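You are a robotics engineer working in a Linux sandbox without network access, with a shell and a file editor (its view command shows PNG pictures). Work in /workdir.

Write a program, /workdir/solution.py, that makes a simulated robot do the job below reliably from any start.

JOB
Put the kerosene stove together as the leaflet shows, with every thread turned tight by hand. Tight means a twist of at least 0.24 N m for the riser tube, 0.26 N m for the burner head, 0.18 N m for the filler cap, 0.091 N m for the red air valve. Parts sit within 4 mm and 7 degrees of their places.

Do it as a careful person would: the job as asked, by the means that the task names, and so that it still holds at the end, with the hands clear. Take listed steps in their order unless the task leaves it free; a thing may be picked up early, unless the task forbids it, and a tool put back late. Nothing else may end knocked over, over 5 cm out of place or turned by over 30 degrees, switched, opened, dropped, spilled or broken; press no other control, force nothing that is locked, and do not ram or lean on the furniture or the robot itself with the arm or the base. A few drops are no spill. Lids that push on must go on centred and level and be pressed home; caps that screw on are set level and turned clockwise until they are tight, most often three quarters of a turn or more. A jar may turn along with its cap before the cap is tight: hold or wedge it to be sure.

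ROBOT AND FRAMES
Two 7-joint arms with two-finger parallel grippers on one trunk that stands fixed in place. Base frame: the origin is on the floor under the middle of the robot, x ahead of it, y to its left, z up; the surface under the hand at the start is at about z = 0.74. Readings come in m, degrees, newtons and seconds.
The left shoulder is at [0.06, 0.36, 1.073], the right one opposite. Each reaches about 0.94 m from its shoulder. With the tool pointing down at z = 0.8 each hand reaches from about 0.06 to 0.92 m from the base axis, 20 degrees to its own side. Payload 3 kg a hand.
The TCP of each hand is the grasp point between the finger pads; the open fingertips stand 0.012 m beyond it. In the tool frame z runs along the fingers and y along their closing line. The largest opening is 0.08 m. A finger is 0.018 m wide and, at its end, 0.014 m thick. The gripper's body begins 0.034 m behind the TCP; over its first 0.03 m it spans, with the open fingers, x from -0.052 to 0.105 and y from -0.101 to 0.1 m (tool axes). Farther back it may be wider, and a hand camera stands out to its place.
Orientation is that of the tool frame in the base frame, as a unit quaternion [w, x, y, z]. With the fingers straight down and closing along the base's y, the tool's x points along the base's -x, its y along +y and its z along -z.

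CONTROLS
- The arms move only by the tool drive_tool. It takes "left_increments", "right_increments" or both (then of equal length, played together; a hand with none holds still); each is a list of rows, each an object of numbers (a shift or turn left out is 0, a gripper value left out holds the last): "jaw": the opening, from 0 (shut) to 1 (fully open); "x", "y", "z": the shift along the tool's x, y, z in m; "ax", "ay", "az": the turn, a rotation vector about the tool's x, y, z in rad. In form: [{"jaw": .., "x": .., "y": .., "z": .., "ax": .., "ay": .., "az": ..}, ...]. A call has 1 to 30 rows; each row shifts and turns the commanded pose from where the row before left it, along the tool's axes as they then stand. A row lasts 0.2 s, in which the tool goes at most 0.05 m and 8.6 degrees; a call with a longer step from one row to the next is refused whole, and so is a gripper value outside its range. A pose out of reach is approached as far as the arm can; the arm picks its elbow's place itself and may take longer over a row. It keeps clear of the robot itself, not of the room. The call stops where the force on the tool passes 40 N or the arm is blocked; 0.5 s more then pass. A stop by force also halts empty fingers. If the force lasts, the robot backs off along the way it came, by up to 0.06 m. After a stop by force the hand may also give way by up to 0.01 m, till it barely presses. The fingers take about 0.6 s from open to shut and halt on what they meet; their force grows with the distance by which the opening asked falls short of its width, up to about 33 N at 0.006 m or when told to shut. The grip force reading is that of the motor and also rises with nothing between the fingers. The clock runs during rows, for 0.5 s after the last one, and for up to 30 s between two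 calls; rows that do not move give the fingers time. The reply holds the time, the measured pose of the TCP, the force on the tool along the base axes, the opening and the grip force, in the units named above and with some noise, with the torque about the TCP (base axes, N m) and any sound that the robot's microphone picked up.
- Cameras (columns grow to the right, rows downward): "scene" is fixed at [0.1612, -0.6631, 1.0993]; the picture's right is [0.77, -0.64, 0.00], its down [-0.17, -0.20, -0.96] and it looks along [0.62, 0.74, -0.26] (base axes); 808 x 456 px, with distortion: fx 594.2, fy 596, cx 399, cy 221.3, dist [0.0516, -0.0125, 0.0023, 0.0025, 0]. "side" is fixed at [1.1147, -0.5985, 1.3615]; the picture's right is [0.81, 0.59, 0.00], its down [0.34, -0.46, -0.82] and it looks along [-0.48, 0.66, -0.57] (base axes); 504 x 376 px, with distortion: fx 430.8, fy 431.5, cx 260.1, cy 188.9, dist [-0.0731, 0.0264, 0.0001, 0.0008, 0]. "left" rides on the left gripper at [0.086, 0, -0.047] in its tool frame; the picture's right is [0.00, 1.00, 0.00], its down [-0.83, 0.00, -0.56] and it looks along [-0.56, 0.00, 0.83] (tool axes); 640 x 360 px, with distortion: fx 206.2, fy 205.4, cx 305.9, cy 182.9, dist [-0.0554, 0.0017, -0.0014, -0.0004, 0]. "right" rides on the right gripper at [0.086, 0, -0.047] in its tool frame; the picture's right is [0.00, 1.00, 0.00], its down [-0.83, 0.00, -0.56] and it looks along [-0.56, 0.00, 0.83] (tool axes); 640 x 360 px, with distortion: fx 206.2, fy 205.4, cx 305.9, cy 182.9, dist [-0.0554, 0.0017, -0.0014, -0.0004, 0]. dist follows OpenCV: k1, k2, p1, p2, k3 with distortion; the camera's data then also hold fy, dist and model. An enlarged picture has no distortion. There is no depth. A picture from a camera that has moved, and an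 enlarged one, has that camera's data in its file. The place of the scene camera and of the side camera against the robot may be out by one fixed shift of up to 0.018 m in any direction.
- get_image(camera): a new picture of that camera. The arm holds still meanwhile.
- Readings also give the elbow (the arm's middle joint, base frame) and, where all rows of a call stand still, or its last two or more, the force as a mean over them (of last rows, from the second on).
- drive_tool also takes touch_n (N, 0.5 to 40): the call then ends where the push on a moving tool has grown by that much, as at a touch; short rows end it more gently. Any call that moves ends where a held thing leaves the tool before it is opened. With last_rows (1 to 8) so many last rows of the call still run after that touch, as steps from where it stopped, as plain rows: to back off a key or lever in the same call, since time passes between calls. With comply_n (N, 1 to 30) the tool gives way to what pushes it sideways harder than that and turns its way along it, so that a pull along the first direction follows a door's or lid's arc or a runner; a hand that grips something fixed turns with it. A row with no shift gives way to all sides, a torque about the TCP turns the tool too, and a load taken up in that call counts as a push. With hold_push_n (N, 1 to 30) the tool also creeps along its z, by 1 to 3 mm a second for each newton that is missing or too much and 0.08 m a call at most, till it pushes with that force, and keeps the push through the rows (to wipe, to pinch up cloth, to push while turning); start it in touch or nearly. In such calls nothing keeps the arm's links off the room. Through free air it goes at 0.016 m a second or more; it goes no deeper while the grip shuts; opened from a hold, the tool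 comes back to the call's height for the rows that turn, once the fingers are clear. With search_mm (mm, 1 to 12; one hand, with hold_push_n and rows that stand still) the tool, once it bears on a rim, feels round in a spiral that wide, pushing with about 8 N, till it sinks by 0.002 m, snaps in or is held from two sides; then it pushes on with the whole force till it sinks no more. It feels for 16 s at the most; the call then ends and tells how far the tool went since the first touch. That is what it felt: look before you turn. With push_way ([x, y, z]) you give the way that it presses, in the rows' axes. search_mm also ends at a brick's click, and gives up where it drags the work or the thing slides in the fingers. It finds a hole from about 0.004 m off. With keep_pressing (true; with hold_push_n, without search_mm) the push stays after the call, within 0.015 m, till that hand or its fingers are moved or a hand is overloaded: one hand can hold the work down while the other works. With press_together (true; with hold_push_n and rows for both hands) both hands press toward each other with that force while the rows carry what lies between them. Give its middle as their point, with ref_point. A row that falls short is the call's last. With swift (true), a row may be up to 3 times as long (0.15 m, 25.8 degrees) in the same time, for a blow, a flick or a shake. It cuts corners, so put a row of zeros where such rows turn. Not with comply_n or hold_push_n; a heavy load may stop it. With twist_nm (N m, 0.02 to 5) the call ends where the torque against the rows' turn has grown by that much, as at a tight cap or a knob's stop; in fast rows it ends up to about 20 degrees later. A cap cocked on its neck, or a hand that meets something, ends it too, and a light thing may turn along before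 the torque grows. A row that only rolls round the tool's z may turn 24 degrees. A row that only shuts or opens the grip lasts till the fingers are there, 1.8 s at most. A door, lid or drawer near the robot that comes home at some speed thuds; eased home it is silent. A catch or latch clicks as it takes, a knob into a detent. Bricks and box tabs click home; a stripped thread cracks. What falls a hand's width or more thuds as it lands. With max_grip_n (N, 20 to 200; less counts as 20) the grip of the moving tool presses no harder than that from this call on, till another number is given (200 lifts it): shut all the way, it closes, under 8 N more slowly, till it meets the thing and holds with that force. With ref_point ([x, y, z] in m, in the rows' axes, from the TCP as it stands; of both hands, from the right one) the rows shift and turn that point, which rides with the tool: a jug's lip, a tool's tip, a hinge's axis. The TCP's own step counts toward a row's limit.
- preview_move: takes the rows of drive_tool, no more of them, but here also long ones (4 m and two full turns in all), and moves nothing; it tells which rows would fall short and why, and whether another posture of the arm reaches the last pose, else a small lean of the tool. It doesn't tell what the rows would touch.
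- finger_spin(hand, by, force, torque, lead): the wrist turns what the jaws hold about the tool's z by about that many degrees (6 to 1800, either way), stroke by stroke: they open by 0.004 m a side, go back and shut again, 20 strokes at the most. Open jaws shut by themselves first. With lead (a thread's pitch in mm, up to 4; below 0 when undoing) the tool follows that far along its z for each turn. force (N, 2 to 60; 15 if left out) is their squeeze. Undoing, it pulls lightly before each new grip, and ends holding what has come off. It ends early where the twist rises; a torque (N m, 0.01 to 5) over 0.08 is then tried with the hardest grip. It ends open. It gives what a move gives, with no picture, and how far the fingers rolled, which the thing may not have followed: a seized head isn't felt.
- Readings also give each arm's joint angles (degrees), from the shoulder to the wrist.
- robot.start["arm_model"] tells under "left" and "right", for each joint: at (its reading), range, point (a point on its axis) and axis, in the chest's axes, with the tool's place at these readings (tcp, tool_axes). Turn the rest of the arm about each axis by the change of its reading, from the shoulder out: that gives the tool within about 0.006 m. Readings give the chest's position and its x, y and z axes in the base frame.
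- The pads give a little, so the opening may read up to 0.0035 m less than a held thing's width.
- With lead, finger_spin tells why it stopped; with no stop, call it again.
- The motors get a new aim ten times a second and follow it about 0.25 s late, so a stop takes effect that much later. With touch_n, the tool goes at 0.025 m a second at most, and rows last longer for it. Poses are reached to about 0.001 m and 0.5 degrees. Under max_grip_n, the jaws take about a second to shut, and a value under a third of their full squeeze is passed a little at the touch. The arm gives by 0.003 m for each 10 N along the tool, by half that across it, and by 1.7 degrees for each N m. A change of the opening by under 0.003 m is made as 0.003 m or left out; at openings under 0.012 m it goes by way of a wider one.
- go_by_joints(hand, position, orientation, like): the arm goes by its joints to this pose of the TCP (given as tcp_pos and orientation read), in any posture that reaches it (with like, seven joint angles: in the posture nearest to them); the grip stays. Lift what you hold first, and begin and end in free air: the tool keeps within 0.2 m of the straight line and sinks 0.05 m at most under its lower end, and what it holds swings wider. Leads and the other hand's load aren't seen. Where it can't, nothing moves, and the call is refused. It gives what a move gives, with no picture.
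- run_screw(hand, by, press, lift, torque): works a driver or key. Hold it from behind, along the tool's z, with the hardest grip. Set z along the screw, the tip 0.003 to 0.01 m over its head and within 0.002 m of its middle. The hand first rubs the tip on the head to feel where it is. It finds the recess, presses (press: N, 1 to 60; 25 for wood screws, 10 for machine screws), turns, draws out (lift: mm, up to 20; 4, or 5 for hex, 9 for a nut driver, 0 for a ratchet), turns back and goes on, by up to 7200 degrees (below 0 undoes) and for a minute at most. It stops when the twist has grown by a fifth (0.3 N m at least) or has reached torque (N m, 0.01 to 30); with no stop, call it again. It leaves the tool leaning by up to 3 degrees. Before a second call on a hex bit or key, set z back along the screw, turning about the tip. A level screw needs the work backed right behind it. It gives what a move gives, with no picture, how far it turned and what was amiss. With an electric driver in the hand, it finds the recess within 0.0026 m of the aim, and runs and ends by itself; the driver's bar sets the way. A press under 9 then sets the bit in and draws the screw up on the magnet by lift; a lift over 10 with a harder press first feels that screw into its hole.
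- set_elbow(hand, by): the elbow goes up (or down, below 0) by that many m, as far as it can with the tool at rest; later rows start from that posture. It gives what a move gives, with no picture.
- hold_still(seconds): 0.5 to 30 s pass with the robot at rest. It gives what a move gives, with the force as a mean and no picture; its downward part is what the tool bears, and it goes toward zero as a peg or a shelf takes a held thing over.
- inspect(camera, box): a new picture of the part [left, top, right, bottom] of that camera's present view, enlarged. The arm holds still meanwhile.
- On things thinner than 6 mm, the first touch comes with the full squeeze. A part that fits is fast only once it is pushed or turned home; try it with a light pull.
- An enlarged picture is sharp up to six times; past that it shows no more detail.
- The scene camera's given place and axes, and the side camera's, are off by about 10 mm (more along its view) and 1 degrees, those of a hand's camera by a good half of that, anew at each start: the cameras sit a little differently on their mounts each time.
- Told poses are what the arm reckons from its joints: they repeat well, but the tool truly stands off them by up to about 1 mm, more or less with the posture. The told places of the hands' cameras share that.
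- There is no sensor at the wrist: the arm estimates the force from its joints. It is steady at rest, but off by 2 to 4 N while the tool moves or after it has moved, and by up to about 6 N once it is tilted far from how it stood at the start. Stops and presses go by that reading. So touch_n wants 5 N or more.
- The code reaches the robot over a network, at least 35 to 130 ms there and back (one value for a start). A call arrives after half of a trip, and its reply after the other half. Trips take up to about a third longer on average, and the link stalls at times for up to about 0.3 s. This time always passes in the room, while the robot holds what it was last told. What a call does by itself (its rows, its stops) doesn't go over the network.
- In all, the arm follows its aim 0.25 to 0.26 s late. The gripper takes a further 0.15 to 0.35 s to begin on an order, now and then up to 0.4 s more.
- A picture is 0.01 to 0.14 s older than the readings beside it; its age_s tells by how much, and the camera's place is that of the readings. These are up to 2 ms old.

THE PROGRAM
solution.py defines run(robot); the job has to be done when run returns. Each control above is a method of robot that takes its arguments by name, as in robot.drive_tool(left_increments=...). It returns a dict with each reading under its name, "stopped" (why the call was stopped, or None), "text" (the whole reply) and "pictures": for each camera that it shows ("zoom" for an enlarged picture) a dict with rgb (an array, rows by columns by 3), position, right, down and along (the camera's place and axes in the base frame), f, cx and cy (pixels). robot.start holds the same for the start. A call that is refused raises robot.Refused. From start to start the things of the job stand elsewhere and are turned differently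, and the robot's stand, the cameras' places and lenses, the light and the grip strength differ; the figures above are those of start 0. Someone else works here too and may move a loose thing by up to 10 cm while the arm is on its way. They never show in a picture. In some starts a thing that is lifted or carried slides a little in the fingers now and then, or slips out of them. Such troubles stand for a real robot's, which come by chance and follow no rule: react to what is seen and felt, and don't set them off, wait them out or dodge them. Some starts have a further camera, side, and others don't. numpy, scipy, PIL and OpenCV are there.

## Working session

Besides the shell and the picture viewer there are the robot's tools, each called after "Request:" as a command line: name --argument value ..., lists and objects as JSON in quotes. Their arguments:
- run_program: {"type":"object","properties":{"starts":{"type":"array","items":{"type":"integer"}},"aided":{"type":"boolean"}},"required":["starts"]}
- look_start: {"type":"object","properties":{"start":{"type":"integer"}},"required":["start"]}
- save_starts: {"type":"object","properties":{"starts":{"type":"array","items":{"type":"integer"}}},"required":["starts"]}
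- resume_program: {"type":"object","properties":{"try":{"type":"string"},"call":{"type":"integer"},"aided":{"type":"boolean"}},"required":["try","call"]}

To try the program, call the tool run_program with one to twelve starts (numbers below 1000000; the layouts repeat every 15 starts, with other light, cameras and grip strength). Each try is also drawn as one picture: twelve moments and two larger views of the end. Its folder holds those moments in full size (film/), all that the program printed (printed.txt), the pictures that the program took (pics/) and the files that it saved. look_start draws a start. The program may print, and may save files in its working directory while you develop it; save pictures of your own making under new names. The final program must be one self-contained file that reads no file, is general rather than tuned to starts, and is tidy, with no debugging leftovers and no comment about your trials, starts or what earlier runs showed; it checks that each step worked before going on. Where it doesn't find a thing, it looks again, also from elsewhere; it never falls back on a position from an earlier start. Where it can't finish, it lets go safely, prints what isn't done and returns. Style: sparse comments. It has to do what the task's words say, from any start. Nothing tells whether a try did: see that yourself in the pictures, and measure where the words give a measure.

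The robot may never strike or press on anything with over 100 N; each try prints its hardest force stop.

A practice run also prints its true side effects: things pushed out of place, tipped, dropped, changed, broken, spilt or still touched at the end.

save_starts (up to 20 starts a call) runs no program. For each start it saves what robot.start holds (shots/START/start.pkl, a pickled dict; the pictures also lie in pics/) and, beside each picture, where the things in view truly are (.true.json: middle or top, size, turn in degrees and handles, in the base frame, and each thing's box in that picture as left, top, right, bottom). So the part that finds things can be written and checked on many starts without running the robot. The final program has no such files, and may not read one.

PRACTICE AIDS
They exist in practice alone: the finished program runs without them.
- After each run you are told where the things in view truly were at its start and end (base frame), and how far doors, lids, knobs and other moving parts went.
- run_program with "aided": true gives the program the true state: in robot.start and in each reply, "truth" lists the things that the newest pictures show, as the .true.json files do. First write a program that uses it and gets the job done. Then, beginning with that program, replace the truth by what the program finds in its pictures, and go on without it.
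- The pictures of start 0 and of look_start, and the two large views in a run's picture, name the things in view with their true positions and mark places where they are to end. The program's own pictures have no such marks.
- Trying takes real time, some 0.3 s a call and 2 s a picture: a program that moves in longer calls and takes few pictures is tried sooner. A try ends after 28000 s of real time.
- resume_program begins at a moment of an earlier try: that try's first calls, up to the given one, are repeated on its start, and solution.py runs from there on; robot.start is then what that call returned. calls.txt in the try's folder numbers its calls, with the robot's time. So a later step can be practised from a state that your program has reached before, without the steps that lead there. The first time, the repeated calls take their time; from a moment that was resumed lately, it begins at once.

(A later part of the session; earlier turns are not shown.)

```bash
cd /workdir && f(){ grep -v "traced\|blob\|leaflet\|twist\|rivals\|explore" runs/042_start$1/log.txt | grep -B$3 -A$4 -m$5 "$2" | cut -c1-190; echo ======; }; f 139 "MISHAP a pose is out" 14 12 1; f 143 "MISHAP the tank has turned" 10 12 1; grep -n "STOP" runs/042_start143/log.txt | cut -c1-220; f 141 "MISHAP the tank has turned" 8 6 1
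```

```text
#171 293s/658 at grasp [-0.07 0.14 0.31] [-0.6 0.5 -1. ] 
#172 294s/660 gripped 10.8 11.6 43.9 [-0.5 0.6 -1.1] 
#180 304s/694 in hand air valve 0.35 0.41 [-0.9 0.02 2.05] [-0.14 2.46 0.01] [v12]
#182 315s/703 set down 1.2 [-0.1 0. 0.7] 
#187 320s/709 measure air valve 0.42 0.88 [1.22 0.22 3.21] [780.92 345.17 743.21] [v13]
#187 320s/709 take tank left 0.71 pitch 0 [0. 0. 94.] lean 0 0 goal [701.72 210.81 740. ] 0 
#194 329s/715 measure tank 0.6 0.91 [-0.35 0.24 -0.06] [701.38 61.12 739.83] [v14]
#196 333s/717 at grasp [-0.06 -0.29 0.33] [-0.8 -1.6 1.5] 
#197 334s/718 gripped 27.8 28.0 43.7 [-0.4 0.1 1.1] 
#200 338s/722 lifted 0.1292124070501055 [-0.8 -1.5 -15.2] 
#202 346s/728 dragged [-0.98 -0.32 8.03] [0.5 0.8 -14.6] 
#208 352s/733 measure tank 0.62 0.9 [1.36 -0.31 -0.06] [701.82 210.59 739.95] [v15]
#214 372s/755 measure burner head 0.62 0.84 [-1.28 1.52 0.94] [884.7 0.71 740.83] [v16]
#214 372s/763 nudge left [841.18 -27.49 758.16] [878.68 37.46 758.16] 40 
#215 377s/765 MISHAP a pose is out of reach 
#232 401s/786 measure tank 0.61 0.87 [0.3 -0.06 0.09] [702.08 210.46 740.04] [v17]
#233 401s/787 study 0.63 0 [702.14 210.48 740.03] 0.1 
#233 401s/793 take burner head left 4.69 pitch -50 [2.45 0. 49.56] lean 50 50 goal [645. 15. 740.] 0 
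#241 420s/808 measure burner head 0.78 0.89 [-3.94 1.66 0.27] [881.84 1. 740.29] [v19]
#242 425s/811 STOP drive_tool stopped in row 2 (left hand): the arm was blocked; the commanded pose is now the measured one 
#242 425s/811 MISHAP the arm was stopped: stopped in row 2 (left hand): the arm was blocked; the commanded pose is now the measured one 
#276 475s/841 measure tank 0.61 0.88 [0.11 0.02 -0.17] [702.22 210.48 739.86] [v20]
#277 475s/843 study 0.62 0 [702.18 210.45 739.9 ] 0.1 
#277 475s/857 take outer flame cap left 1.68 pitch -10 [0.56 0. 32.05] lean 10 10 goal [630. 0. 740.] 0 
#285 499s/870 measure outer flame cap 0.52 0.62 [-2.34 1.06 -0.35] [842.55 195.93 740.66] [v21]
#288 503s/872 at grasp [-0.19 -1.18 0.36] [-1.2 0.2 0. ] 
#291 507s/875 gripped 37.0 39.4 43.6 [-0.7 -0.8 -0.5] 
======
#108 184s/428 in hand spirit cup 0.54 0.54 [0.28 0.21 -0.55] [0.08 0.17 -0. ] [v5]
#110 189s/438 set down 0.3 [-0.7 -2.9 4. ] 
#115 194s/446 measure spirit cup 0.58 0.81 [0.26 0.41 -0.1 ] [781.46 -419.05 739.9 ] [v6]
#115 194s/446 take tank left 0.71 pitch 0 [0. 0. 94.] lean 0 0 goal [724.08 -8.22 740. ] 0 
#129 219s/489 measure tank 0.64 0.92 [0.1 1.19 -0.09] [754.38 68.44 738.87] [v7]
#132 224s/496 at grasp [0.13 -0.97 0.17] [-2.2 0.8 3.1] 
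#134 227s/504 gripped 27.7 28.0 44.6 [0.7 -0.8 2.6] 
#137 231s/516 lifted 4.377663066889248 [-0.7 0.2 -14.2] 
#138 235s/523 STOP drive_tool stopped in row 16 (left hand): the force on the tool passed its limit at 40 N (the readings are from after the stop); the commanded pose is now the measured one
#139 236s/529 slipped tank 9.299999999999999 
#143 242s/542 MISHAP the tank has turned in the fingers 
#149 251s/557 measure tank 0.66 0.9 [3.96 2.59 -1.05] [733.79 10.1 738.93] [v8]
#150 251s/559 study 0.66 0 [733.81 10.12 738.95] 0.2 
#150 251s/572 CHECKPOINT return_block 
#150 251s/572 CHECKPOINT carry_out strainer 
#150 251s/572 SCENARIO nudge strainer 
#157 278s/606 measure strainer 0.8 0.94 [2.63 0.64 -0.05] [575.77 -18.51 740.19] [v9]
#157 278s/606 nudge right [558.88 19.55 757.07] [578.3 -52.89 757.07] 50 
#179 326s/680 take strainer left 0.57 pitch 0 [0. 0. 23.7] lean 0 0 goal [758.71 58.42 825.57] 0 
#190 352s/699 measure strainer 0.82 0.83 [-0.36 -1.55 0.28] [605.95 -62. 740.29] [v11]
#192 359s/703 at grasp [-0.13 0.18 0.42] [-0.3 0. 0.8] 
#193 360s/703 gripped 19.6 21.0 43.5 [0.2 1.3 1.8] 
#203 375s/718 in hand strainer 0.63 0.63 [0.94 -0.06 -1.33] [0.14 0.86 -0. ] [v12]
======
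51:#138 235s/523 STOP drive_tool stopped in row 16 (left hand): the force on the tool passed its limit at 40 N (the readings are from after the stop); the commanded pose is now the measured one 
91:#247 440s/785 STOP drive_tool stopped in row 2 (left hand): it sank and bears again, or is held from two sides; the commanded pose is now the measured one 
236:#637 1087s/1490 STOP drive_tool stopped in row 4 (right hand): the held thing left the tool; the commanded pose is now the measured one heard: thud 
275:#745 1291s/1703 STOP drive_tool stopped in row 7 (right hand): the held thing left the tool; the commanded pose is now the measured one 
#120 201s/457 shift tank [678.69 47.64] [708.69 92.64] 0 [] 
#120 201s/457 take tank left 0.71 pitch 0 [0. 0. 94.] lean 0 0 goal [708.69 92.64 740. ] 0 
#128 220s/483 measure tank 0.62 0.91 [0.76 0.63 -0.25] [679.66 48.25 739.16] [v6]
#130 224s/487 at grasp [0.08 -0.14 0.45] [1.7 -0.1 1. ] 
#131 225s/489 gripped 27.8 28.0 31.4 [1.8 -0.7 1. ] 
#134 229s/498 lifted 0.4824193524524123 [0.3 -0.1 -14.2] 
#135 232s/504 STOP drive_tool stopped in row 11 (left hand): the held thing left the tool; the commanded pose is now the measured one 
#136 234s/507 slipped tank 9.299999999999999 
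#140 240s/518 MISHAP the tank has turned in the fingers 
#147 250s/537 measure tank 0.69 0.91 [-3.81 1.33 -0.62] [703.84 88.93 739.36] [v7]
#148 250s/539 study 0.67 0 [703.9 88.93 739.36] 0.2 
#148 250s/541 make way filler cap ['tank'] 
#148 250s/542 shift tank [703.9 88.93] [673.9 13.93] 35 [] 
#148 250s/542 take tank left 0.71 pitch 0 [0. 0. 94.] lean 0 0 goal [673.9 13.93 740. ] 0 
#156 265s/567 measure tank 0.64 0.92 [0.86 0.18 -0.05] [705.11 88.93 739.32] [v8]
======
```

```bash
cd /workdir && ls && wc -l src/*.py && cat tools/final.sh tools/build.sh
```

```text
bak
dev
pics
runs
shots
solution.py
src
start0
tools
view
   284 src/a_geom.py
    98 src/b_models.py
   353 src/c_vision.py
    99 src/e_kin.py
   163 src/f_arm.py
   307 src/g_world.py
   268 src/h_plan.py
   427 src/i_cell.py
   416 src/j_order.py
   256 src/k_job.py
  2671 total
#!/bin/bash
cd /workdir; cat src/*.py | grep -v '#D$' > solution.py; python3 -m py_compile solution.py && rm -rf __pycache__ && wc -l solution.py; grep -n "dbg\|probe" solution.py
#!/bin/bash
# build.sh [dev files...]
cd /workdir; cat src/*.py "$@" > solution.py; python3 -m py_compile solution.py && rm -rf __pycache__ && wc -l solution.py
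```

```bash
cd /workdir && cat src/k_job.py
```

```text
# ---------------------------------------------------------------- the job

PROUD = 2.8 * MM  # a part that stands higher than this is put on anew


class Job(Workshop):
    def fetch(self, step):
        """Takes the part so that it can go straight to its seat."""
        part, world = step.part, self.world
        for _ in range(6):
            self.survey([part, world.tank])
            relief, seat = Relief(world.cloud(part)), self.seat(step)
            transfer = self.pick(part, relief, self.seat_site(step, relief))
            if transfer and part is world.burner and not world.cup.finished:  # it was taken off to move the tank
                self.carry_out(self.steps[world.cup])
                continue
            if transfer and norm(part.T[:3, 3] - seat[:3, 3]) < step.depth + 5 * MM and part.T[:3, 2] @ seat[:3, 2] > 0.95:
                self.take(part, transfer)
                self.withdraw(seat[:3, 2] * 0.04)
                return transfer
            if transfer:
                self.pick_up(part, transfer)
                return transfer
            with self.nudging(part):
                if self.pick(part, relief):
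                    self.relay(part)
                else:
                    self.make_way(part)
        raise Mishap(f'the {part.name} cannot be brought to its seat')

    def find_tank(self, step, dragged=False):
        """Measures the tank from close by. `dragged`: it may have turned along with the step's part."""
        world, part, tank = self.world, step.part, self.world.tank
        points = apply(self.seat(step), [EZ * step.depth, EZ * 0])
        views = [self.picture(points, max(norm(part.model.corners[:, :2]).max(), 0.016) + 4 * MM), self.glance()]
        if norm(self.seat(step)[:3, 3] - points[1]) > 5 * MM:
            raise Mishap('the tank has moved')
        stove, others = world.stove(part), world.solids(*set(world.group(tank)) - {part})
        reach, slack = [4 * MM, 4 * MM, 0], [4 * MM, 4 * MM, 1 * MM, 0.004, 0.004, 0.05]
        T, edges = locate(views, stove, [levelled(tank.T)], reach, slack, others)
        if dragged:
            swung = [turned(T, -EZ * a, points[1]) for a in np.arange(3, 46, 3) * DEG]
            other, other_edges = locate(views[1:], stove, swung, reach, slack, others)
            dbg('dragged?', round(other_edges, 2), round(refine(views[1:], stove, T, slack, others)[1], 2), rotvec(other[:3, :3] @ T[:3, :3].T)[2] / DEG)  #D
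            if other_edges > refine(views[1:], stove, T, slack, others)[1] + 0.02:
                T, edges = refine(views, stove, other, slack, others)
        dbg('tank', round(edges, 2), (T - tank.T)[:3, 3] / MM, rotvec(T[:3, :3] @ tank.T[:3, :3].T) / DEG, T[:3, 3] / MM, view=(views[0], [(stove, T)], others))  #D
        if edges < 0.22:
            world.forget(tank)
            raise Mishap('the tank has moved')
        tank.T = T

    def hover(self, step, goal, near):
        self.reach(goal @ lift(step.depth + 0.03) @ inv(self.grip), near)

    def aim(self, step):
        """Measures the grip and the tank. Returns the tool's pose with the held part on its seat."""
        part, grip = step.part, self.grip
        self.measure_grip()
        if norm(apply(self.grip - grip, part.model.centre)) > 6 * MM or angle_between(self.grip[:3, 2], grip[:3, 2]) > 8 * DEG:
            site = self.seat_site(step, Relief(self.world.cloud(part)))
            costs, q = site.rate(self.arm, [self.grasp._replace(G=inv(self.grip))])
            if np.isinf(costs.min()):
                raise Slip(f'the {part.name} has slid too far in the fingers')
            self.hover(step, site.poses[costs.argmin()], q[0, costs.argmin()])
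            self.measure_grip()
        self.find_tank(step)
        return self.onto(self.seat(step) @ lift(step.travel))

    def inspect_fit(self, step):
        """Measures the part on its seat. Returns its pose in the seat's frame, or None if it is not to be seen there."""
        part, seat = step.part, self.seat(step)
        part.base, part.local = self.world.tank, step.seat @ lift(step.travel / 2)
        view, others = self.portrait(part, 8 * MM), self.world.solids(part)
        guesses = [part.T @ spin(a) for a in (TURNS[:12] if part is self.world.valve else [0])]
        fit = lambda aside: locate([view], part.model, guesses, [aside, aside, 9 * MM],
                                   [0.5 * MM, 0.5 * MM, 5 * MM, 0.02, 0.02, 0.1], others, seat[:3, :3])
        T, edges = fit(0)
        if edges < 0.33:
            T, edges = max((T, edges + 0.03), fit(3 * MM), key=lambda f: f[1])
        local, colours = inv(seat) @ T, colour_fit(view, part.model, T, others)[1]
        dbg('fitted', part.name, round(edges, 2), round(colours, 2), local[:3, 3] / MM, round(angle_between(seat[:3, 2], T[:3, 2]) / DEG, 1), view=(view, [(part.model, T)], others))  #D
        part.local = step.seat @ lift(local[2, 3]) @ spin(heading(local[:3, 0]))
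        return local if edges > 0.28 and colours > 0.2 else None

    def check_fit(self, step):
        local = self.inspect_fit(step)
        if local is None or local[2, 3] > step.travel + PROUD:
            raise Mishap(f'the {step.part.name} is not to be seen down on its seat')
        return local

    def review(self, step):
        """Looks from a fresh side whether the part is on its seat."""
        part, world = step.part, self.world
        self.survey([world.tank])
        self.look_at(apply(self.seat(step), part.model.corners), part)
        self.find_tank(step)
        local = self.inspect_fit(step)
        if local is None:
            part.dropped = True
            world.forget(part)
        elif local[2, 3] > step.travel + PROUD:
            part.attach(None)

    def place(self, step):
        part = step.part
        transfer = self.fetch(step)
        self.hover(step, transfer.goal, transfer.place)
        for attempt in range(3):
            goal = self.aim(step)
            axis = (goal @ self.grip)[:3, 2]
            if self.insert(step, goal, attempt > 0):
                break
            self.withdraw(axis * (step.depth + 0.03 - (self.arm.T - goal)[:3, 3] @ axis))
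        else:
            raise Mishap(f'the {part.name} does not go onto its seat')
        self.let_go(transfer.grasp.width, axis)
        part.attach(self.world.tank)

    def plan_strokes(self, step):
        """The arm, grasp, posture and first pose for turning a part, and the angle of a stroke."""
        part, valve = step.part, step.part is self.world.valve
        site = Site([spun_like(self.seat(step), part.T) @ spin(a) for a in TURNS], Relief(self.world.cloud(part)))
        some = [g for g in part.grasps if g.kind == (0, 0, 0)][:10]
        for count in (12,) if valve else (12, 9, 6, 4, 2):
            options = []
            for arm in self.arms.values():
                for grasp, cost, q in zip(some, *site.rate(arm, some)):
                    jumps = np.where(np.abs(q - np.roll(q, 1, 0)).max(1) > 40 * DEG, np.inf, 0)
                    worst = np.max([cost] + [np.roll(cost, k + 1) + np.roll(jumps, k) for k in range(count)], 0)
                    k = worst[::12].argmin() * 12 if valve else worst.argmin()
                    options.append(Transfer(worst[k] + grasp.cost + 0.3 * (arm is not self.arm), arm, grasp, site.poses[k], pick=q[k]))
            if cheapest(options):
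                return cheapest(options), count * 15 * DEG
        raise Cornered(f'there is no room to turn the {part.name}')

    def twist(self, axis, angle, rate, **options):
        """Turns the hand clockwise about a point. Returns how far it went, and whether the twist stopped it."""
        arm, start = self.arm, self.arm.T
        about, count = apply(inv(start), axis), int(angle / rate) + 1
        step = turned(start, -EZ * angle / count, axis)
        stopped = arm.drive(rows_to(start, step, 0.01, np.pi, about) * count, **options)
        went = wrap(heading(start[:3, 0]) - heading(arm.T[:3, 0]) - angle / 2) + angle / 2
        dbg('twist', round(went / DEG), round((arm.T - start)[2, 3] / MM, 1), arm.read('ft_force'), arm.read('wrist_torque')[2], round(arm.opening / MM, 1), stopped and stopped[:70])  #D
        if stopped and 'torque' not in stopped:
            raise Mishap(f'the arm was stopped: {stopped}')
        return went, bool(stopped)

    def turn_home(self, step, axis, stroke):
        """One stroke with the part in the grip. True once the part stands against the full twist time after time."""
        arm, stalls, stopped = self.arm, 0, False
        while stalls < 3 and stroke > (0 if stopped else 10 * DEG):
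            if stopped:
                arm.jaw(arm.opening + 4 * MM)
                arm.jaw(0)
                went, stopped = self.twist(axis, 12 * DEG, 1.5 * DEG, twist_nm=step.twist)
                stalls = stalls + 1 if stopped and went < 5 * DEG else 0
            else:
                went, stopped = self.twist(axis, stroke, 6 * DEG, twist_nm=step.twist, hold_push_n=6)
            stroke -= max(went, DEG)
        if stalls == 3 and step.part is not self.world.valve:
            self.twist(axis, 10 * DEG, 1.5 * DEG, hold_push_n=6)  # as hard as the pads hold
        return stalls == 3

    def tighten(self, step):
        part, valve = step.part, step.part is self.world.valve
        try:
            plan, stroke = self.plan_strokes(step)
        except Cornered:
            self.shift(self.world.block, round_patch(PALM_SWEEP) + apply(self.seat(step), 0.02 * EZ))
            plan, stroke = self.plan_strokes(step)
        arm, grasp = plan.arm, plan.grasp
        dbg('tighten', part.name, arm.side, round(plan.cost, 2), round(stroke / DEG), grasp.G[:3, 3] / MM)  #D
        self.use(arm)
        self.reach(shifted(plan.source @ grasp.G, EZ * 0.045), plan.pick)
        wide, yaw = ajar(0.028 if valve else grasp.width), heading(plan.source[:3, 0])
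        stalled, at_seat = False, 0.0
        arm.jaw(wide)
        try:
            for k in range(int(8 * 2 * np.pi / stroke)):
                self.find_tank(step, dragged=stalled or at_seat > 0)
                local = self.check_fit(step)
                at_seat += stroke * (local[2, 3] < 1.2 * MM)
                slipping = at_seat > 800 * DEG and not valve  # the pads slip before the twist stops the hand
                if (stalled or slipping) and local[2, 3] < 1.5 * MM:
                    return
                T = self.seat(step) @ local
                start = pose(T[:3, 3]) @ spin(yaw + valve * wrap(heading(T[:3, 0]) - yaw, np.pi))
                if k:
                    arm.settle(start @ grasp.G, 0.5 * MM)
                    arm.jaw(0)
                else:
                    self.close_on(part, grasp, start @ grasp.G)
                stalled = self.turn_home(step, T[:3, 3], stroke)
                arm.jaw(wide)
                back = (heading(start[:3, 0]) - heading((arm.T @ inv(grasp.G))[:3, 0]) + 0.2) % (2 * np.pi) - 0.2
                count = int(abs(back) / (20 * DEG)) + 1
                self.check(arm.drive([{'z': -4 * MM}] + [{'az': -back / count}] * count))
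        finally:
            arm.jaw(wide)
            arm.move(shifted(arm.T, EZ * 0.05), 0.015)
        raise Mishap(f'the {part.name} does not come tight')

    def persist(self, task, *arguments, tries=9):
        """Does the task, and begins it anew after a mishap. False if it never works."""
        bumped = False
        while tries > 0:
            try:
                if bumped:
                    self.survey([], 4)
                if self.held:
                    self.put_away()
                task(*arguments)
                return True
            except Mishap as mishap:
                print(f'Mishap: {mishap}.')
                dbg('MISHAP', mishap)  #D
                tries -= 0.25 if isinstance(mishap, Slip) else 1
                bumped = isinstance(mishap, Bump)
        return False

    def carry_out(self, step):
        part = step.part
        if part.fitted or part.T is None and part in self.unseen:
            self.review(step)
        if not part.fitted:
            self.place(step)
        if step.twist:
            self.tighten(step)
        else:
            self.check_fit(step)
        part.local, part.finished = spun_like(step.seat, part.local), True
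        if part in (self.world.riser, self.world.burner):
            self.world.hold_tank_by(part)

    def work(self):
        for arm in self.arms.values():
            self.persist(arm.calibrate, tries=3)
        self.persist(self.survey, self.world.things, 4, tries=2)
        self.persist(self.prepare)
        for step in self.steps.values():
            self.persist(self.return_block, tries=1)
            if not self.persist(self.carry_out, step):
                break
        if not self.persist(self.return_block, tries=3):
            print('The block is not back in its place.')
        self.persist(self.park, tries=3)


def run(robot):
    job = Job(robot)
    job.work()
    undone = [part.name for part in job.steps if not part.finished]
    print('Not done: ' + ', '.join(undone) + '.' if undone else 'The stove is put together.')
```

```bash
cd /workdir && cat src/g_world.py
```

```text
# ---------------------------------------------------------------- what is on the table

LIKELY, SURE = 1.15, 1.45  # how well a picture has to match a thing


def leaning(T):
    """The poses that a leg may have with its foot in a hole of the block."""
    return [pose(T[:3, 3], rot(w)) for w in grid([7.6 * DEG, 7.6 * DEG, 0], 1.5 * DEG)]


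def sparse(model, count=40):
    return model.cloud[::len(model.cloud) // count + 1]


def round_patch(radius):
    points = grid([radius, radius, 0], 0.01)
    return points[norm(points) < radius]


def all_round(low, high, width):
    return tuple((low, high, width, a, 0, 0) for a in range(0, 180, 15))


class Thing:
    """`grips`: the stretches of its axis where the pads may hold it, as (from, to, width) in mm and, for a thing
    that is not round, the turn of the grip in degrees and its x and y."""

    def __init__(self, name, model, *grips, topples=True):
        self.name, self.model, self.grips = name, model, grips
        self.fixtures = ()  # models of what is fast on it, in its frame
        self.rests = sorted(model.rests, key=lambda T: -T[2, 2]) if topples else [EYE]
        self.local = None  # its pose in the room or, where it has one, on its base
        self.base = None
        self.certainty = 0.0
        self.dropped = False  # it may lean or lie on something
        self.finished = False
        self.failures = collections.Counter()  # by hand and kind of grasp
        self.mirages = []  # places where it seemed to be and was not

    @property
    def T(self):
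        if self.base is None:
            return self.local
        return None if self.base.T is None else self.base.T @ self.local

    @T.setter
    def T(self, T):
        self.local = T if self.base is None else inv(self.base.T) @ T

    @property
    def fitted(self):
        return self.base is not None and self.base.model is TANK

    def attach(self, base):
        T, self.base, self.finished = self.T, base, False
        self.T = T

    @property
    def grasps(self):
        return grasps(self.model, self.grips, *self.fixtures)

    @contextlib.contextmanager
    def trying(self, arm, grasp):
        """Holds a mishap within against this kind of grasp."""
        self.failures[arm.side, grasp.kind] += 1
        yield
        self.failures[arm.side, grasp.kind] -= 1

    def doubts(self, arm, some):
        return np.array([0.6 * self.failures[arm.side, g.kind] for g in some])

    def missed_at(self, point):
        return any(norm(point - place) < 0.025 for place in self.mirages)

    def rolled(self, poses):
        """The valve rolls on its hub until a wing dips to the table. Its pose is kept as if the wings were level."""
        rolls = (0, -8, 8, -16, 16, -23, 23) if self.model is VALVE else (0,)
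        return [T @ spin(a * DEG) for T in poses for a in rolls]

    def at_rest(self, T):
        """The pose with the roll taken out that a lying thing may have about its axis."""
        if abs(T[2, 2]) > 0.5:
            return T
        return T @ spin(wrap(heading(T[2, :2]) - np.pi / 2, np.pi))

    def lookalikes(self):
        """Poses on the table for which the present one may have been mistaken."""
        axis, radius = self.T[:3, 2], self.model.radius
        if abs(axis[2]) > 0.9:
            return [pose([*self.middle[:2], TABLE]) @ rest for rest in self.rests if rest[2, 2] * axis[2] < -0.9]
        slides = grid([0.7 * radius, 0, 0], 0.012)[:, :1] * axis * [1, 1, 0]
        return self.rolled([shifted(turned(self.T, EZ * a, self.middle), slide) for a in (0, np.pi) for slide in slides])

    @property
    def sunk(self):
        return TABLE - apply(self.T, self.model.cloud)[:, 2].min()

    @property
    def middle(self):
        return apply(self.T, self.model.centre)

    @property
    def upright(self):
        return self.T[2, 2] > np.cos(12 * DEG)


class World:
    def __init__(self):
        self.tank = Thing('tank', TANK, *all_round(78.8, 88.8, 28), topples=False)
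        self.handle = None  # the part, screwed tight, by which the tank is held once its boss is covered
        self.strainer = Thing('strainer', STRAINER, (14, 23, 21), (0, 14, 14.1))
        self.filler_cap = Thing('filler cap', FILLER_CAP, (0, 22.5, 32.7))
        self.valve = Thing('air valve', VALVE, (0, 9, 11.6, 0, 0, 0), (8.8, 13, 27.7, 90, 0, 0))
        self.valve.rests = self.valve.rests[:3:2]  # it doesn't stay on the edge of a wing
        self.plunger = Thing('plunger', PLUNGER, (52.2, 61.8, 18.9), (32, 40.1, 24))
        self.riser = Thing('riser tube', RISER, (0.7, 26.2, 25.8))
        self.cup = Thing('spirit cup', SPIRIT_CUP, (0, 12, 50.2))
        self.burner = Thing('burner head', BURNER, (33, 42.5, 47.1), (30, 33, 58.2), (44, 48.5, 31), (0, 20, 18.6))
        self.inner_cap = Thing('inner flame cap', INNER_CAP, (0, 13.6, 21))
        self.outer_cap = Thing('outer flame cap', OUTER_CAP, (0, 25.4, 39.4))
        self.guard = Thing('wind guard', WIND_GUARD, (0, 33.3, 57.4))
        self.guard.rests = self.guard.rests[:2]  # it looks the same upside down
        self.legs = [Thing(f'leg {k + 1}', LEG, (70, 146, 9.2), (50, 105, 9.2), (15, 55, 9.2)) for k in range(3)]
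        self.ring = Thing('pan ring', PAN_RING, *((0, 9.6, 41.6, a, 0, 57.3) for a in (0, 120, 240)),
                          *((0, 9.6, 18.8, a, 0, 69.1) for a in range(30, 390, 60)))
        self.block = Thing('block', BLOCK, *((6, 26.5, 60, 0, x, 0) for x in (35, 60, 85, 110)), topples=False)
        self.leaflet = Thing('leaflet', LEAFLET, topples=False)
        self.things = [self.leaflet, self.block, self.tank, self.strainer, self.filler_cap, self.valve, self.plunger, self.riser,
                       self.cup, self.burner, self.inner_cap, self.outer_cap, self.guard, *self.legs, self.ring]
        for leg, slot in zip(self.legs, SLOTS):
            leg.base, leg.local, leg.rests = self.block, slot, leg.rests[1:]  # it doesn't stand by itself
        self.top = np.zeros((0, 2))  # outline of the table's top, as far as it has been seen
        self.leaflet_views, self.leaflet_votes = [], 0.0
        self.haunts = {}  # for the tank or the block, while it is lost: a lid over all places where it may be

    def hold_tank_by(self, part):
        (low, high, width), z = part.grips[0], part.local[2, 3] / MM
        self.handle, self.tank.grips = part, all_round(z + low, z + high, width)
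        self.tank.fixtures += (Model(*(s.moved(part.local) for s in part.model.solids)),)

    def known(self, *skip):
        return [t for t in self.things if t.T is not None and t not in skip]

    def missing(self):
        return [t for t in self.things if t.local is None]

    def doubtful(self):
        return [t for t in self.things[1:] if t.local is None or not t.base and t.certainty < SURE]

    def solids(self, *skip):
        return [(t.model, t.T) for t in self.known(*skip)]

    def cloud(self, *skip):
        lids = [lid for thing, lid in self.haunts.items() if thing.T is None]
        return np.concatenate([np.zeros((0, 3)), *lids] + [apply(T, model.cloud) for model, T in self.solids(*skip)])

    def stove(self, *skip):
        """The tank and the parts on it as one model."""
        parts = [t for t in self.things if t.fitted and t not in skip]
        return Model(*TANK.solids, *(s.moved(t.local) for t in parts for s in t.model.solids), folds=1) if parts else TANK

    def group(self, *things):
        """The things with all that stands on them."""
        return [t for t in self.things if t in things or t.base in things]

    def inset(self, points):
        """How far the points are inside the table's edges."""
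        planes = ConvexHull(self.top).equations
        return -(np.asarray(points)[..., :2] @ planes[:, :2].T + planes[:, 2]).max(-1)

    def forget(self, thing):
        if thing in (self.tank, self.block) and thing.T is not None:
            top = max(apply(t.T, t.model.corners)[:, 2].max() for t in self.group(thing))
            self.haunts[thing] = round_patch(thing.model.radius + 0.1) + [*thing.middle[:2], top]
        thing.base = thing.local = None

    def refute(self, thing):
        """Forgets a thing that is not where it seemed to be."""
        thing.mirages.append(thing.middle)
        self.forget(thing)

    def table_in(self, view):
        """Masks of a whole picture: the bare table, and all within its outline."""
        table = view.likeness('table') > 0.25
        _, labels, stats, _ = cv2.connectedComponentsWithStats(cv2.erode(np.uint8(table), np.ones((3, 3), np.uint8)))
        sure = np.isin(labels, 1 + np.flatnonzero(stats[1:, cv2.CC_STAT_AREA] > 2500))
        if not sure.any():
            return table, sure
        rim = cv2.convexHull(np.int32(np.argwhere(sure)[:, ::-1]))[:, 0]
        seen = view.on_level(rim, TABLE)[:, :2]
        self.top = np.r_[self.top, seen[norm(seen - view.eye[:2]) < 0.7]]
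        return table, cv2.fillConvexPoly(np.zeros(table.shape, np.uint8), rim, 1) > 0

    def find_leaflet(self, view):
        """Adds the picture to the evidence for where the leaflet leans: paper on the board, table at its foot."""
        table, area = self.table_in(view)
        free = ~grown(covered(view, view.blinds), 3)
        paper = (view.likeness('paper') * area - 1.5 * table) * free
        board = np.array([(s * 0.19, y, s * 0.265) for s in (0.02, 0.06, 0.12, 0.2, 0.3, 0.45) for y in np.linspace(-0.2, 0.2, 11)])
        foot = board[:11] * EY - 0.008 * EX
        places, yaws = grid([0.12, 0.4, 0], 0.01) + [1.0, 0, TABLE], np.arange(-33, 34, 3) * DEG
        self.leaflet_views.append(view)
        self.leaflet_votes += np.array([lookup(view, paper, apply(spin(a), board) + places[:, None]).sum(1)
                                        + 2 * lookup(view, table * free, apply(spin(a), foot) + places[:, None]).sum(1) for a in yaws])
        a, p = np.unravel_index(self.leaflet_votes.argmax(), self.leaflet_votes.shape)
        if self.leaflet_votes[a, p] > 28:
            slack = [0.01, 0.01, 1e-4, 1e-4, 1e-4, 0.04]
            self.leaflet.T = refine(self.leaflet_views, LEAFLET, pose(places[p]) @ spin(yaws[a]), slack, widths=(4, 3, 2, 1.3))[0]
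        dbg('leaflet', self.leaflet_votes[a, p], places[p], yaws[a] / DEG, self.leaflet.T is not None and (self.leaflet.T[:3, 3] / MM, heading(self.leaflet.T[:3, 0]) / DEG))  #D

    def explore(self, view, thing, guesses, reach):
        """The pose in which the thing, resting on the table or on others, best fits the picture; and how well."""
        model, others, cloud = thing.model, self.solids(thing), self.cloud(thing, self.leaflet)
        tree, relief = cKDTree(cloud), Relief(cloud)

        def afloat(T):
            points = apply(T, sparse(model, 150))
            over_others = max(tree.query(points)[0].min() - 4 * MM, relief.gaps(EYE[None], points, [0])[0, 0], 0)
            return min(points[:, 2].min() - TABLE, over_others)

        T, edges = explore(view, model, guesses, reach, others, lambda T: abs(afloat(T)))
        share, colours = colour_fit(view, model, T, others)
        twin = any(t.model is model and norm(t.middle - apply(T, model.centre)) < 0.02 for t in self.known(thing))
        twin = twin or within(apply(T, model.cloud), others).mean() > 0.2
        dbg('explore', thing.name, round(edges, 2), np.round([share, colours], 2), round(afloat(T) / MM), twin, apply(T, model.centre) / MM, T[:3, 2], TRUTH(thing), view=(view, [(model, T)], others))  #D
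        if share < 0.45 or colours < 0.4 or abs(afloat(T)) > 0.012 or twin:
            return T, 0.0
        sight = unit(apply(T, model.centre) - view.eye)  # the distance is what the picture tells least well
        return shifted(T, sight * afloat(T) / max(-sight[2], 0.5)), edges

    def blobs(self, view):
        """Patches of a whole picture that are neither table nor a known thing, largest first."""
        table, area = self.table_in(view)
        strange = area & ~table & ~grown(covered(view, self.solids() + view.blinds, 2), 4)
        count, labels = cv2.connectedComponents(cv2.morphologyEx(np.uint8(strange), cv2.MORPH_OPEN, np.ones((3, 3), np.uint8)))
        out = []
        for k in range(1, count):
            points = view.on_level(np.argwhere(labels == k)[:, ::-1], TABLE + 0.01)
            middle = np.median(points, 0)
            size = len(points) * view.pixel_size(middle) ** 2
            if size > 70 * MM ** 2 and norm(middle - view.eye) < 0.62:
                out.append((size, points))
        return [points for _, points in sorted(out, key=lambda b: -b[0])]

    def recognise(self, view, blob, things):
        """Which of the things the blob is: a list of (certainty, thing, pose), best first."""
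        others = self.solids()
        known = covered(view, others + view.blinds, 4) > 0
        near = np.zeros(known.shape, np.uint8)
        for pixel in np.round(view.project(blob[::len(blob) // 3000 + 1])).astype(int):
            cv2.circle(near, tuple(map(int, pixel)), int(5 * MM / view.pixel_size(blob.mean(0))) + 2, 1, -1)
        odd = (1 - view.likeness('table')) * near * ~known
        gains = {p: view.likeness(p) * odd for p in PAINTS}
        total = max(odd.sum(), 1.0)
        models = {thing: self.stove() if thing is self.tank else thing.model for thing in things}
        rough = [(*self.match_colours(view, blob, model, rest, gains, known), thing, model) for thing, model in models.items()
                 if max(gains[s.paint].sum() for s in model.solids) > 0.15 * total
                 for rest in (thing.rests if thing.dropped or thing is not self.ring else thing.rests[:1])]
        rough.sort(key=lambda r: -r[0])
        out = []
        for gain, guesses, thing, model in rough[:6]:
            if gain > max(0.45 * rough[0][0], 0):
                reach, tilt = max(4 * MM, 0.07 * model.radius), (0.05 if thing is self.tank else 0.015)
                slack = [reach, reach, 1.5 * MM, tilt, tilt, 0.15]
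                T, edges = locate([view], model, thing.rolled(guesses), [reach, reach, 0], slack, others)
                if thing is self.tank:
                    T, edges = best_third(view, model, T, slack, others)
                share, colours = colour_fit(view, model, T, others)
                points, _, area = sample(view, model, T)
                explains = min(lookup(view, odd, points).sum() * area / total, 1.0)
                if edges > 0.25 and colours > 0.4 and share > 0.45:
                    out.append((edges + 0.5 * colours + 0.7 * explains + 0.06 * (T[2, 2] > 0.9), thing, thing.at_rest(T)))
        return sorted(out, key=lambda r: -r[0])

    @staticmethod
    def match_colours(view, blob, model, rest, gains, known):
        """Slides the model over the blob at all turns. Returns the best gain and the poses that come near it."""
        period = 2 * np.pi if abs(rest[2, 2]) < 0.99 else 2 * np.pi / model.folds if model.folds else 0
        rest = shifted(rest, -apply(rest, model.centre) * [1, 1, 0])
        spread = view.on_level(view.project(blob), TABLE + apply(rest, model.centre)[2])
        low, high = np.percentile(spread, [1, 99], axis=0)
        step = max(model.radius / 3.5, norm(high - low) / 25)
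        found = []
        for yaw in np.arange(0, period, 12 * DEG) if period else [0.0]:
            T = pose([*(low + high)[:2] / 2, TABLE]) @ spin(yaw) @ rest
            points, paints, area = sample(view, model, T, 120)
            best, gain = np.zeros(3), 0.0
            for shifts in grid([*((high - low)[:2] / 2 + step), 0], step), grid([step, step, 0], step / 3.01):
                moved = points + (best + shifts)[:, None]
                scores = sum(lookup(view, gains[p], moved[:, paints == p]).sum(1) for p in set(paints))
                scores = area * (scores - 0.35 * (~lookup(view, known, moved, True)).sum(1))
                best, gain = best + shifts[scores.argmax()], scores.max()
            found.append((gain, shifted(T, best)))
        best = max(gain for gain, _ in found)
        finer = np.arange(-5, 6, 2) * DEG if model.radius > 0.06 and period else [0.0]
        return best, [turned(T, EZ * a, apply(T, model.centre)) for gain, T in found if gain >= best - 0.2 * abs(best) for a in finer]

    def learn(self, view, blob):
        """Names the blob if it can. A better match takes a name over from a worse one."""
        loose = [t for t in self.things[1:] if not t.base and (t.T is None or t not in (self.tank, self.block, *self.legs))]
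        for certainty, thing, T in self.recognise(view, blob, loose)[:1]:
            if certainty > max(LIKELY if thing.T is None else thing.certainty, SURE * thing.missed_at(apply(T, thing.model.centre))):
                thing.T, thing.certainty = T, certainty
                return thing
        return None
```

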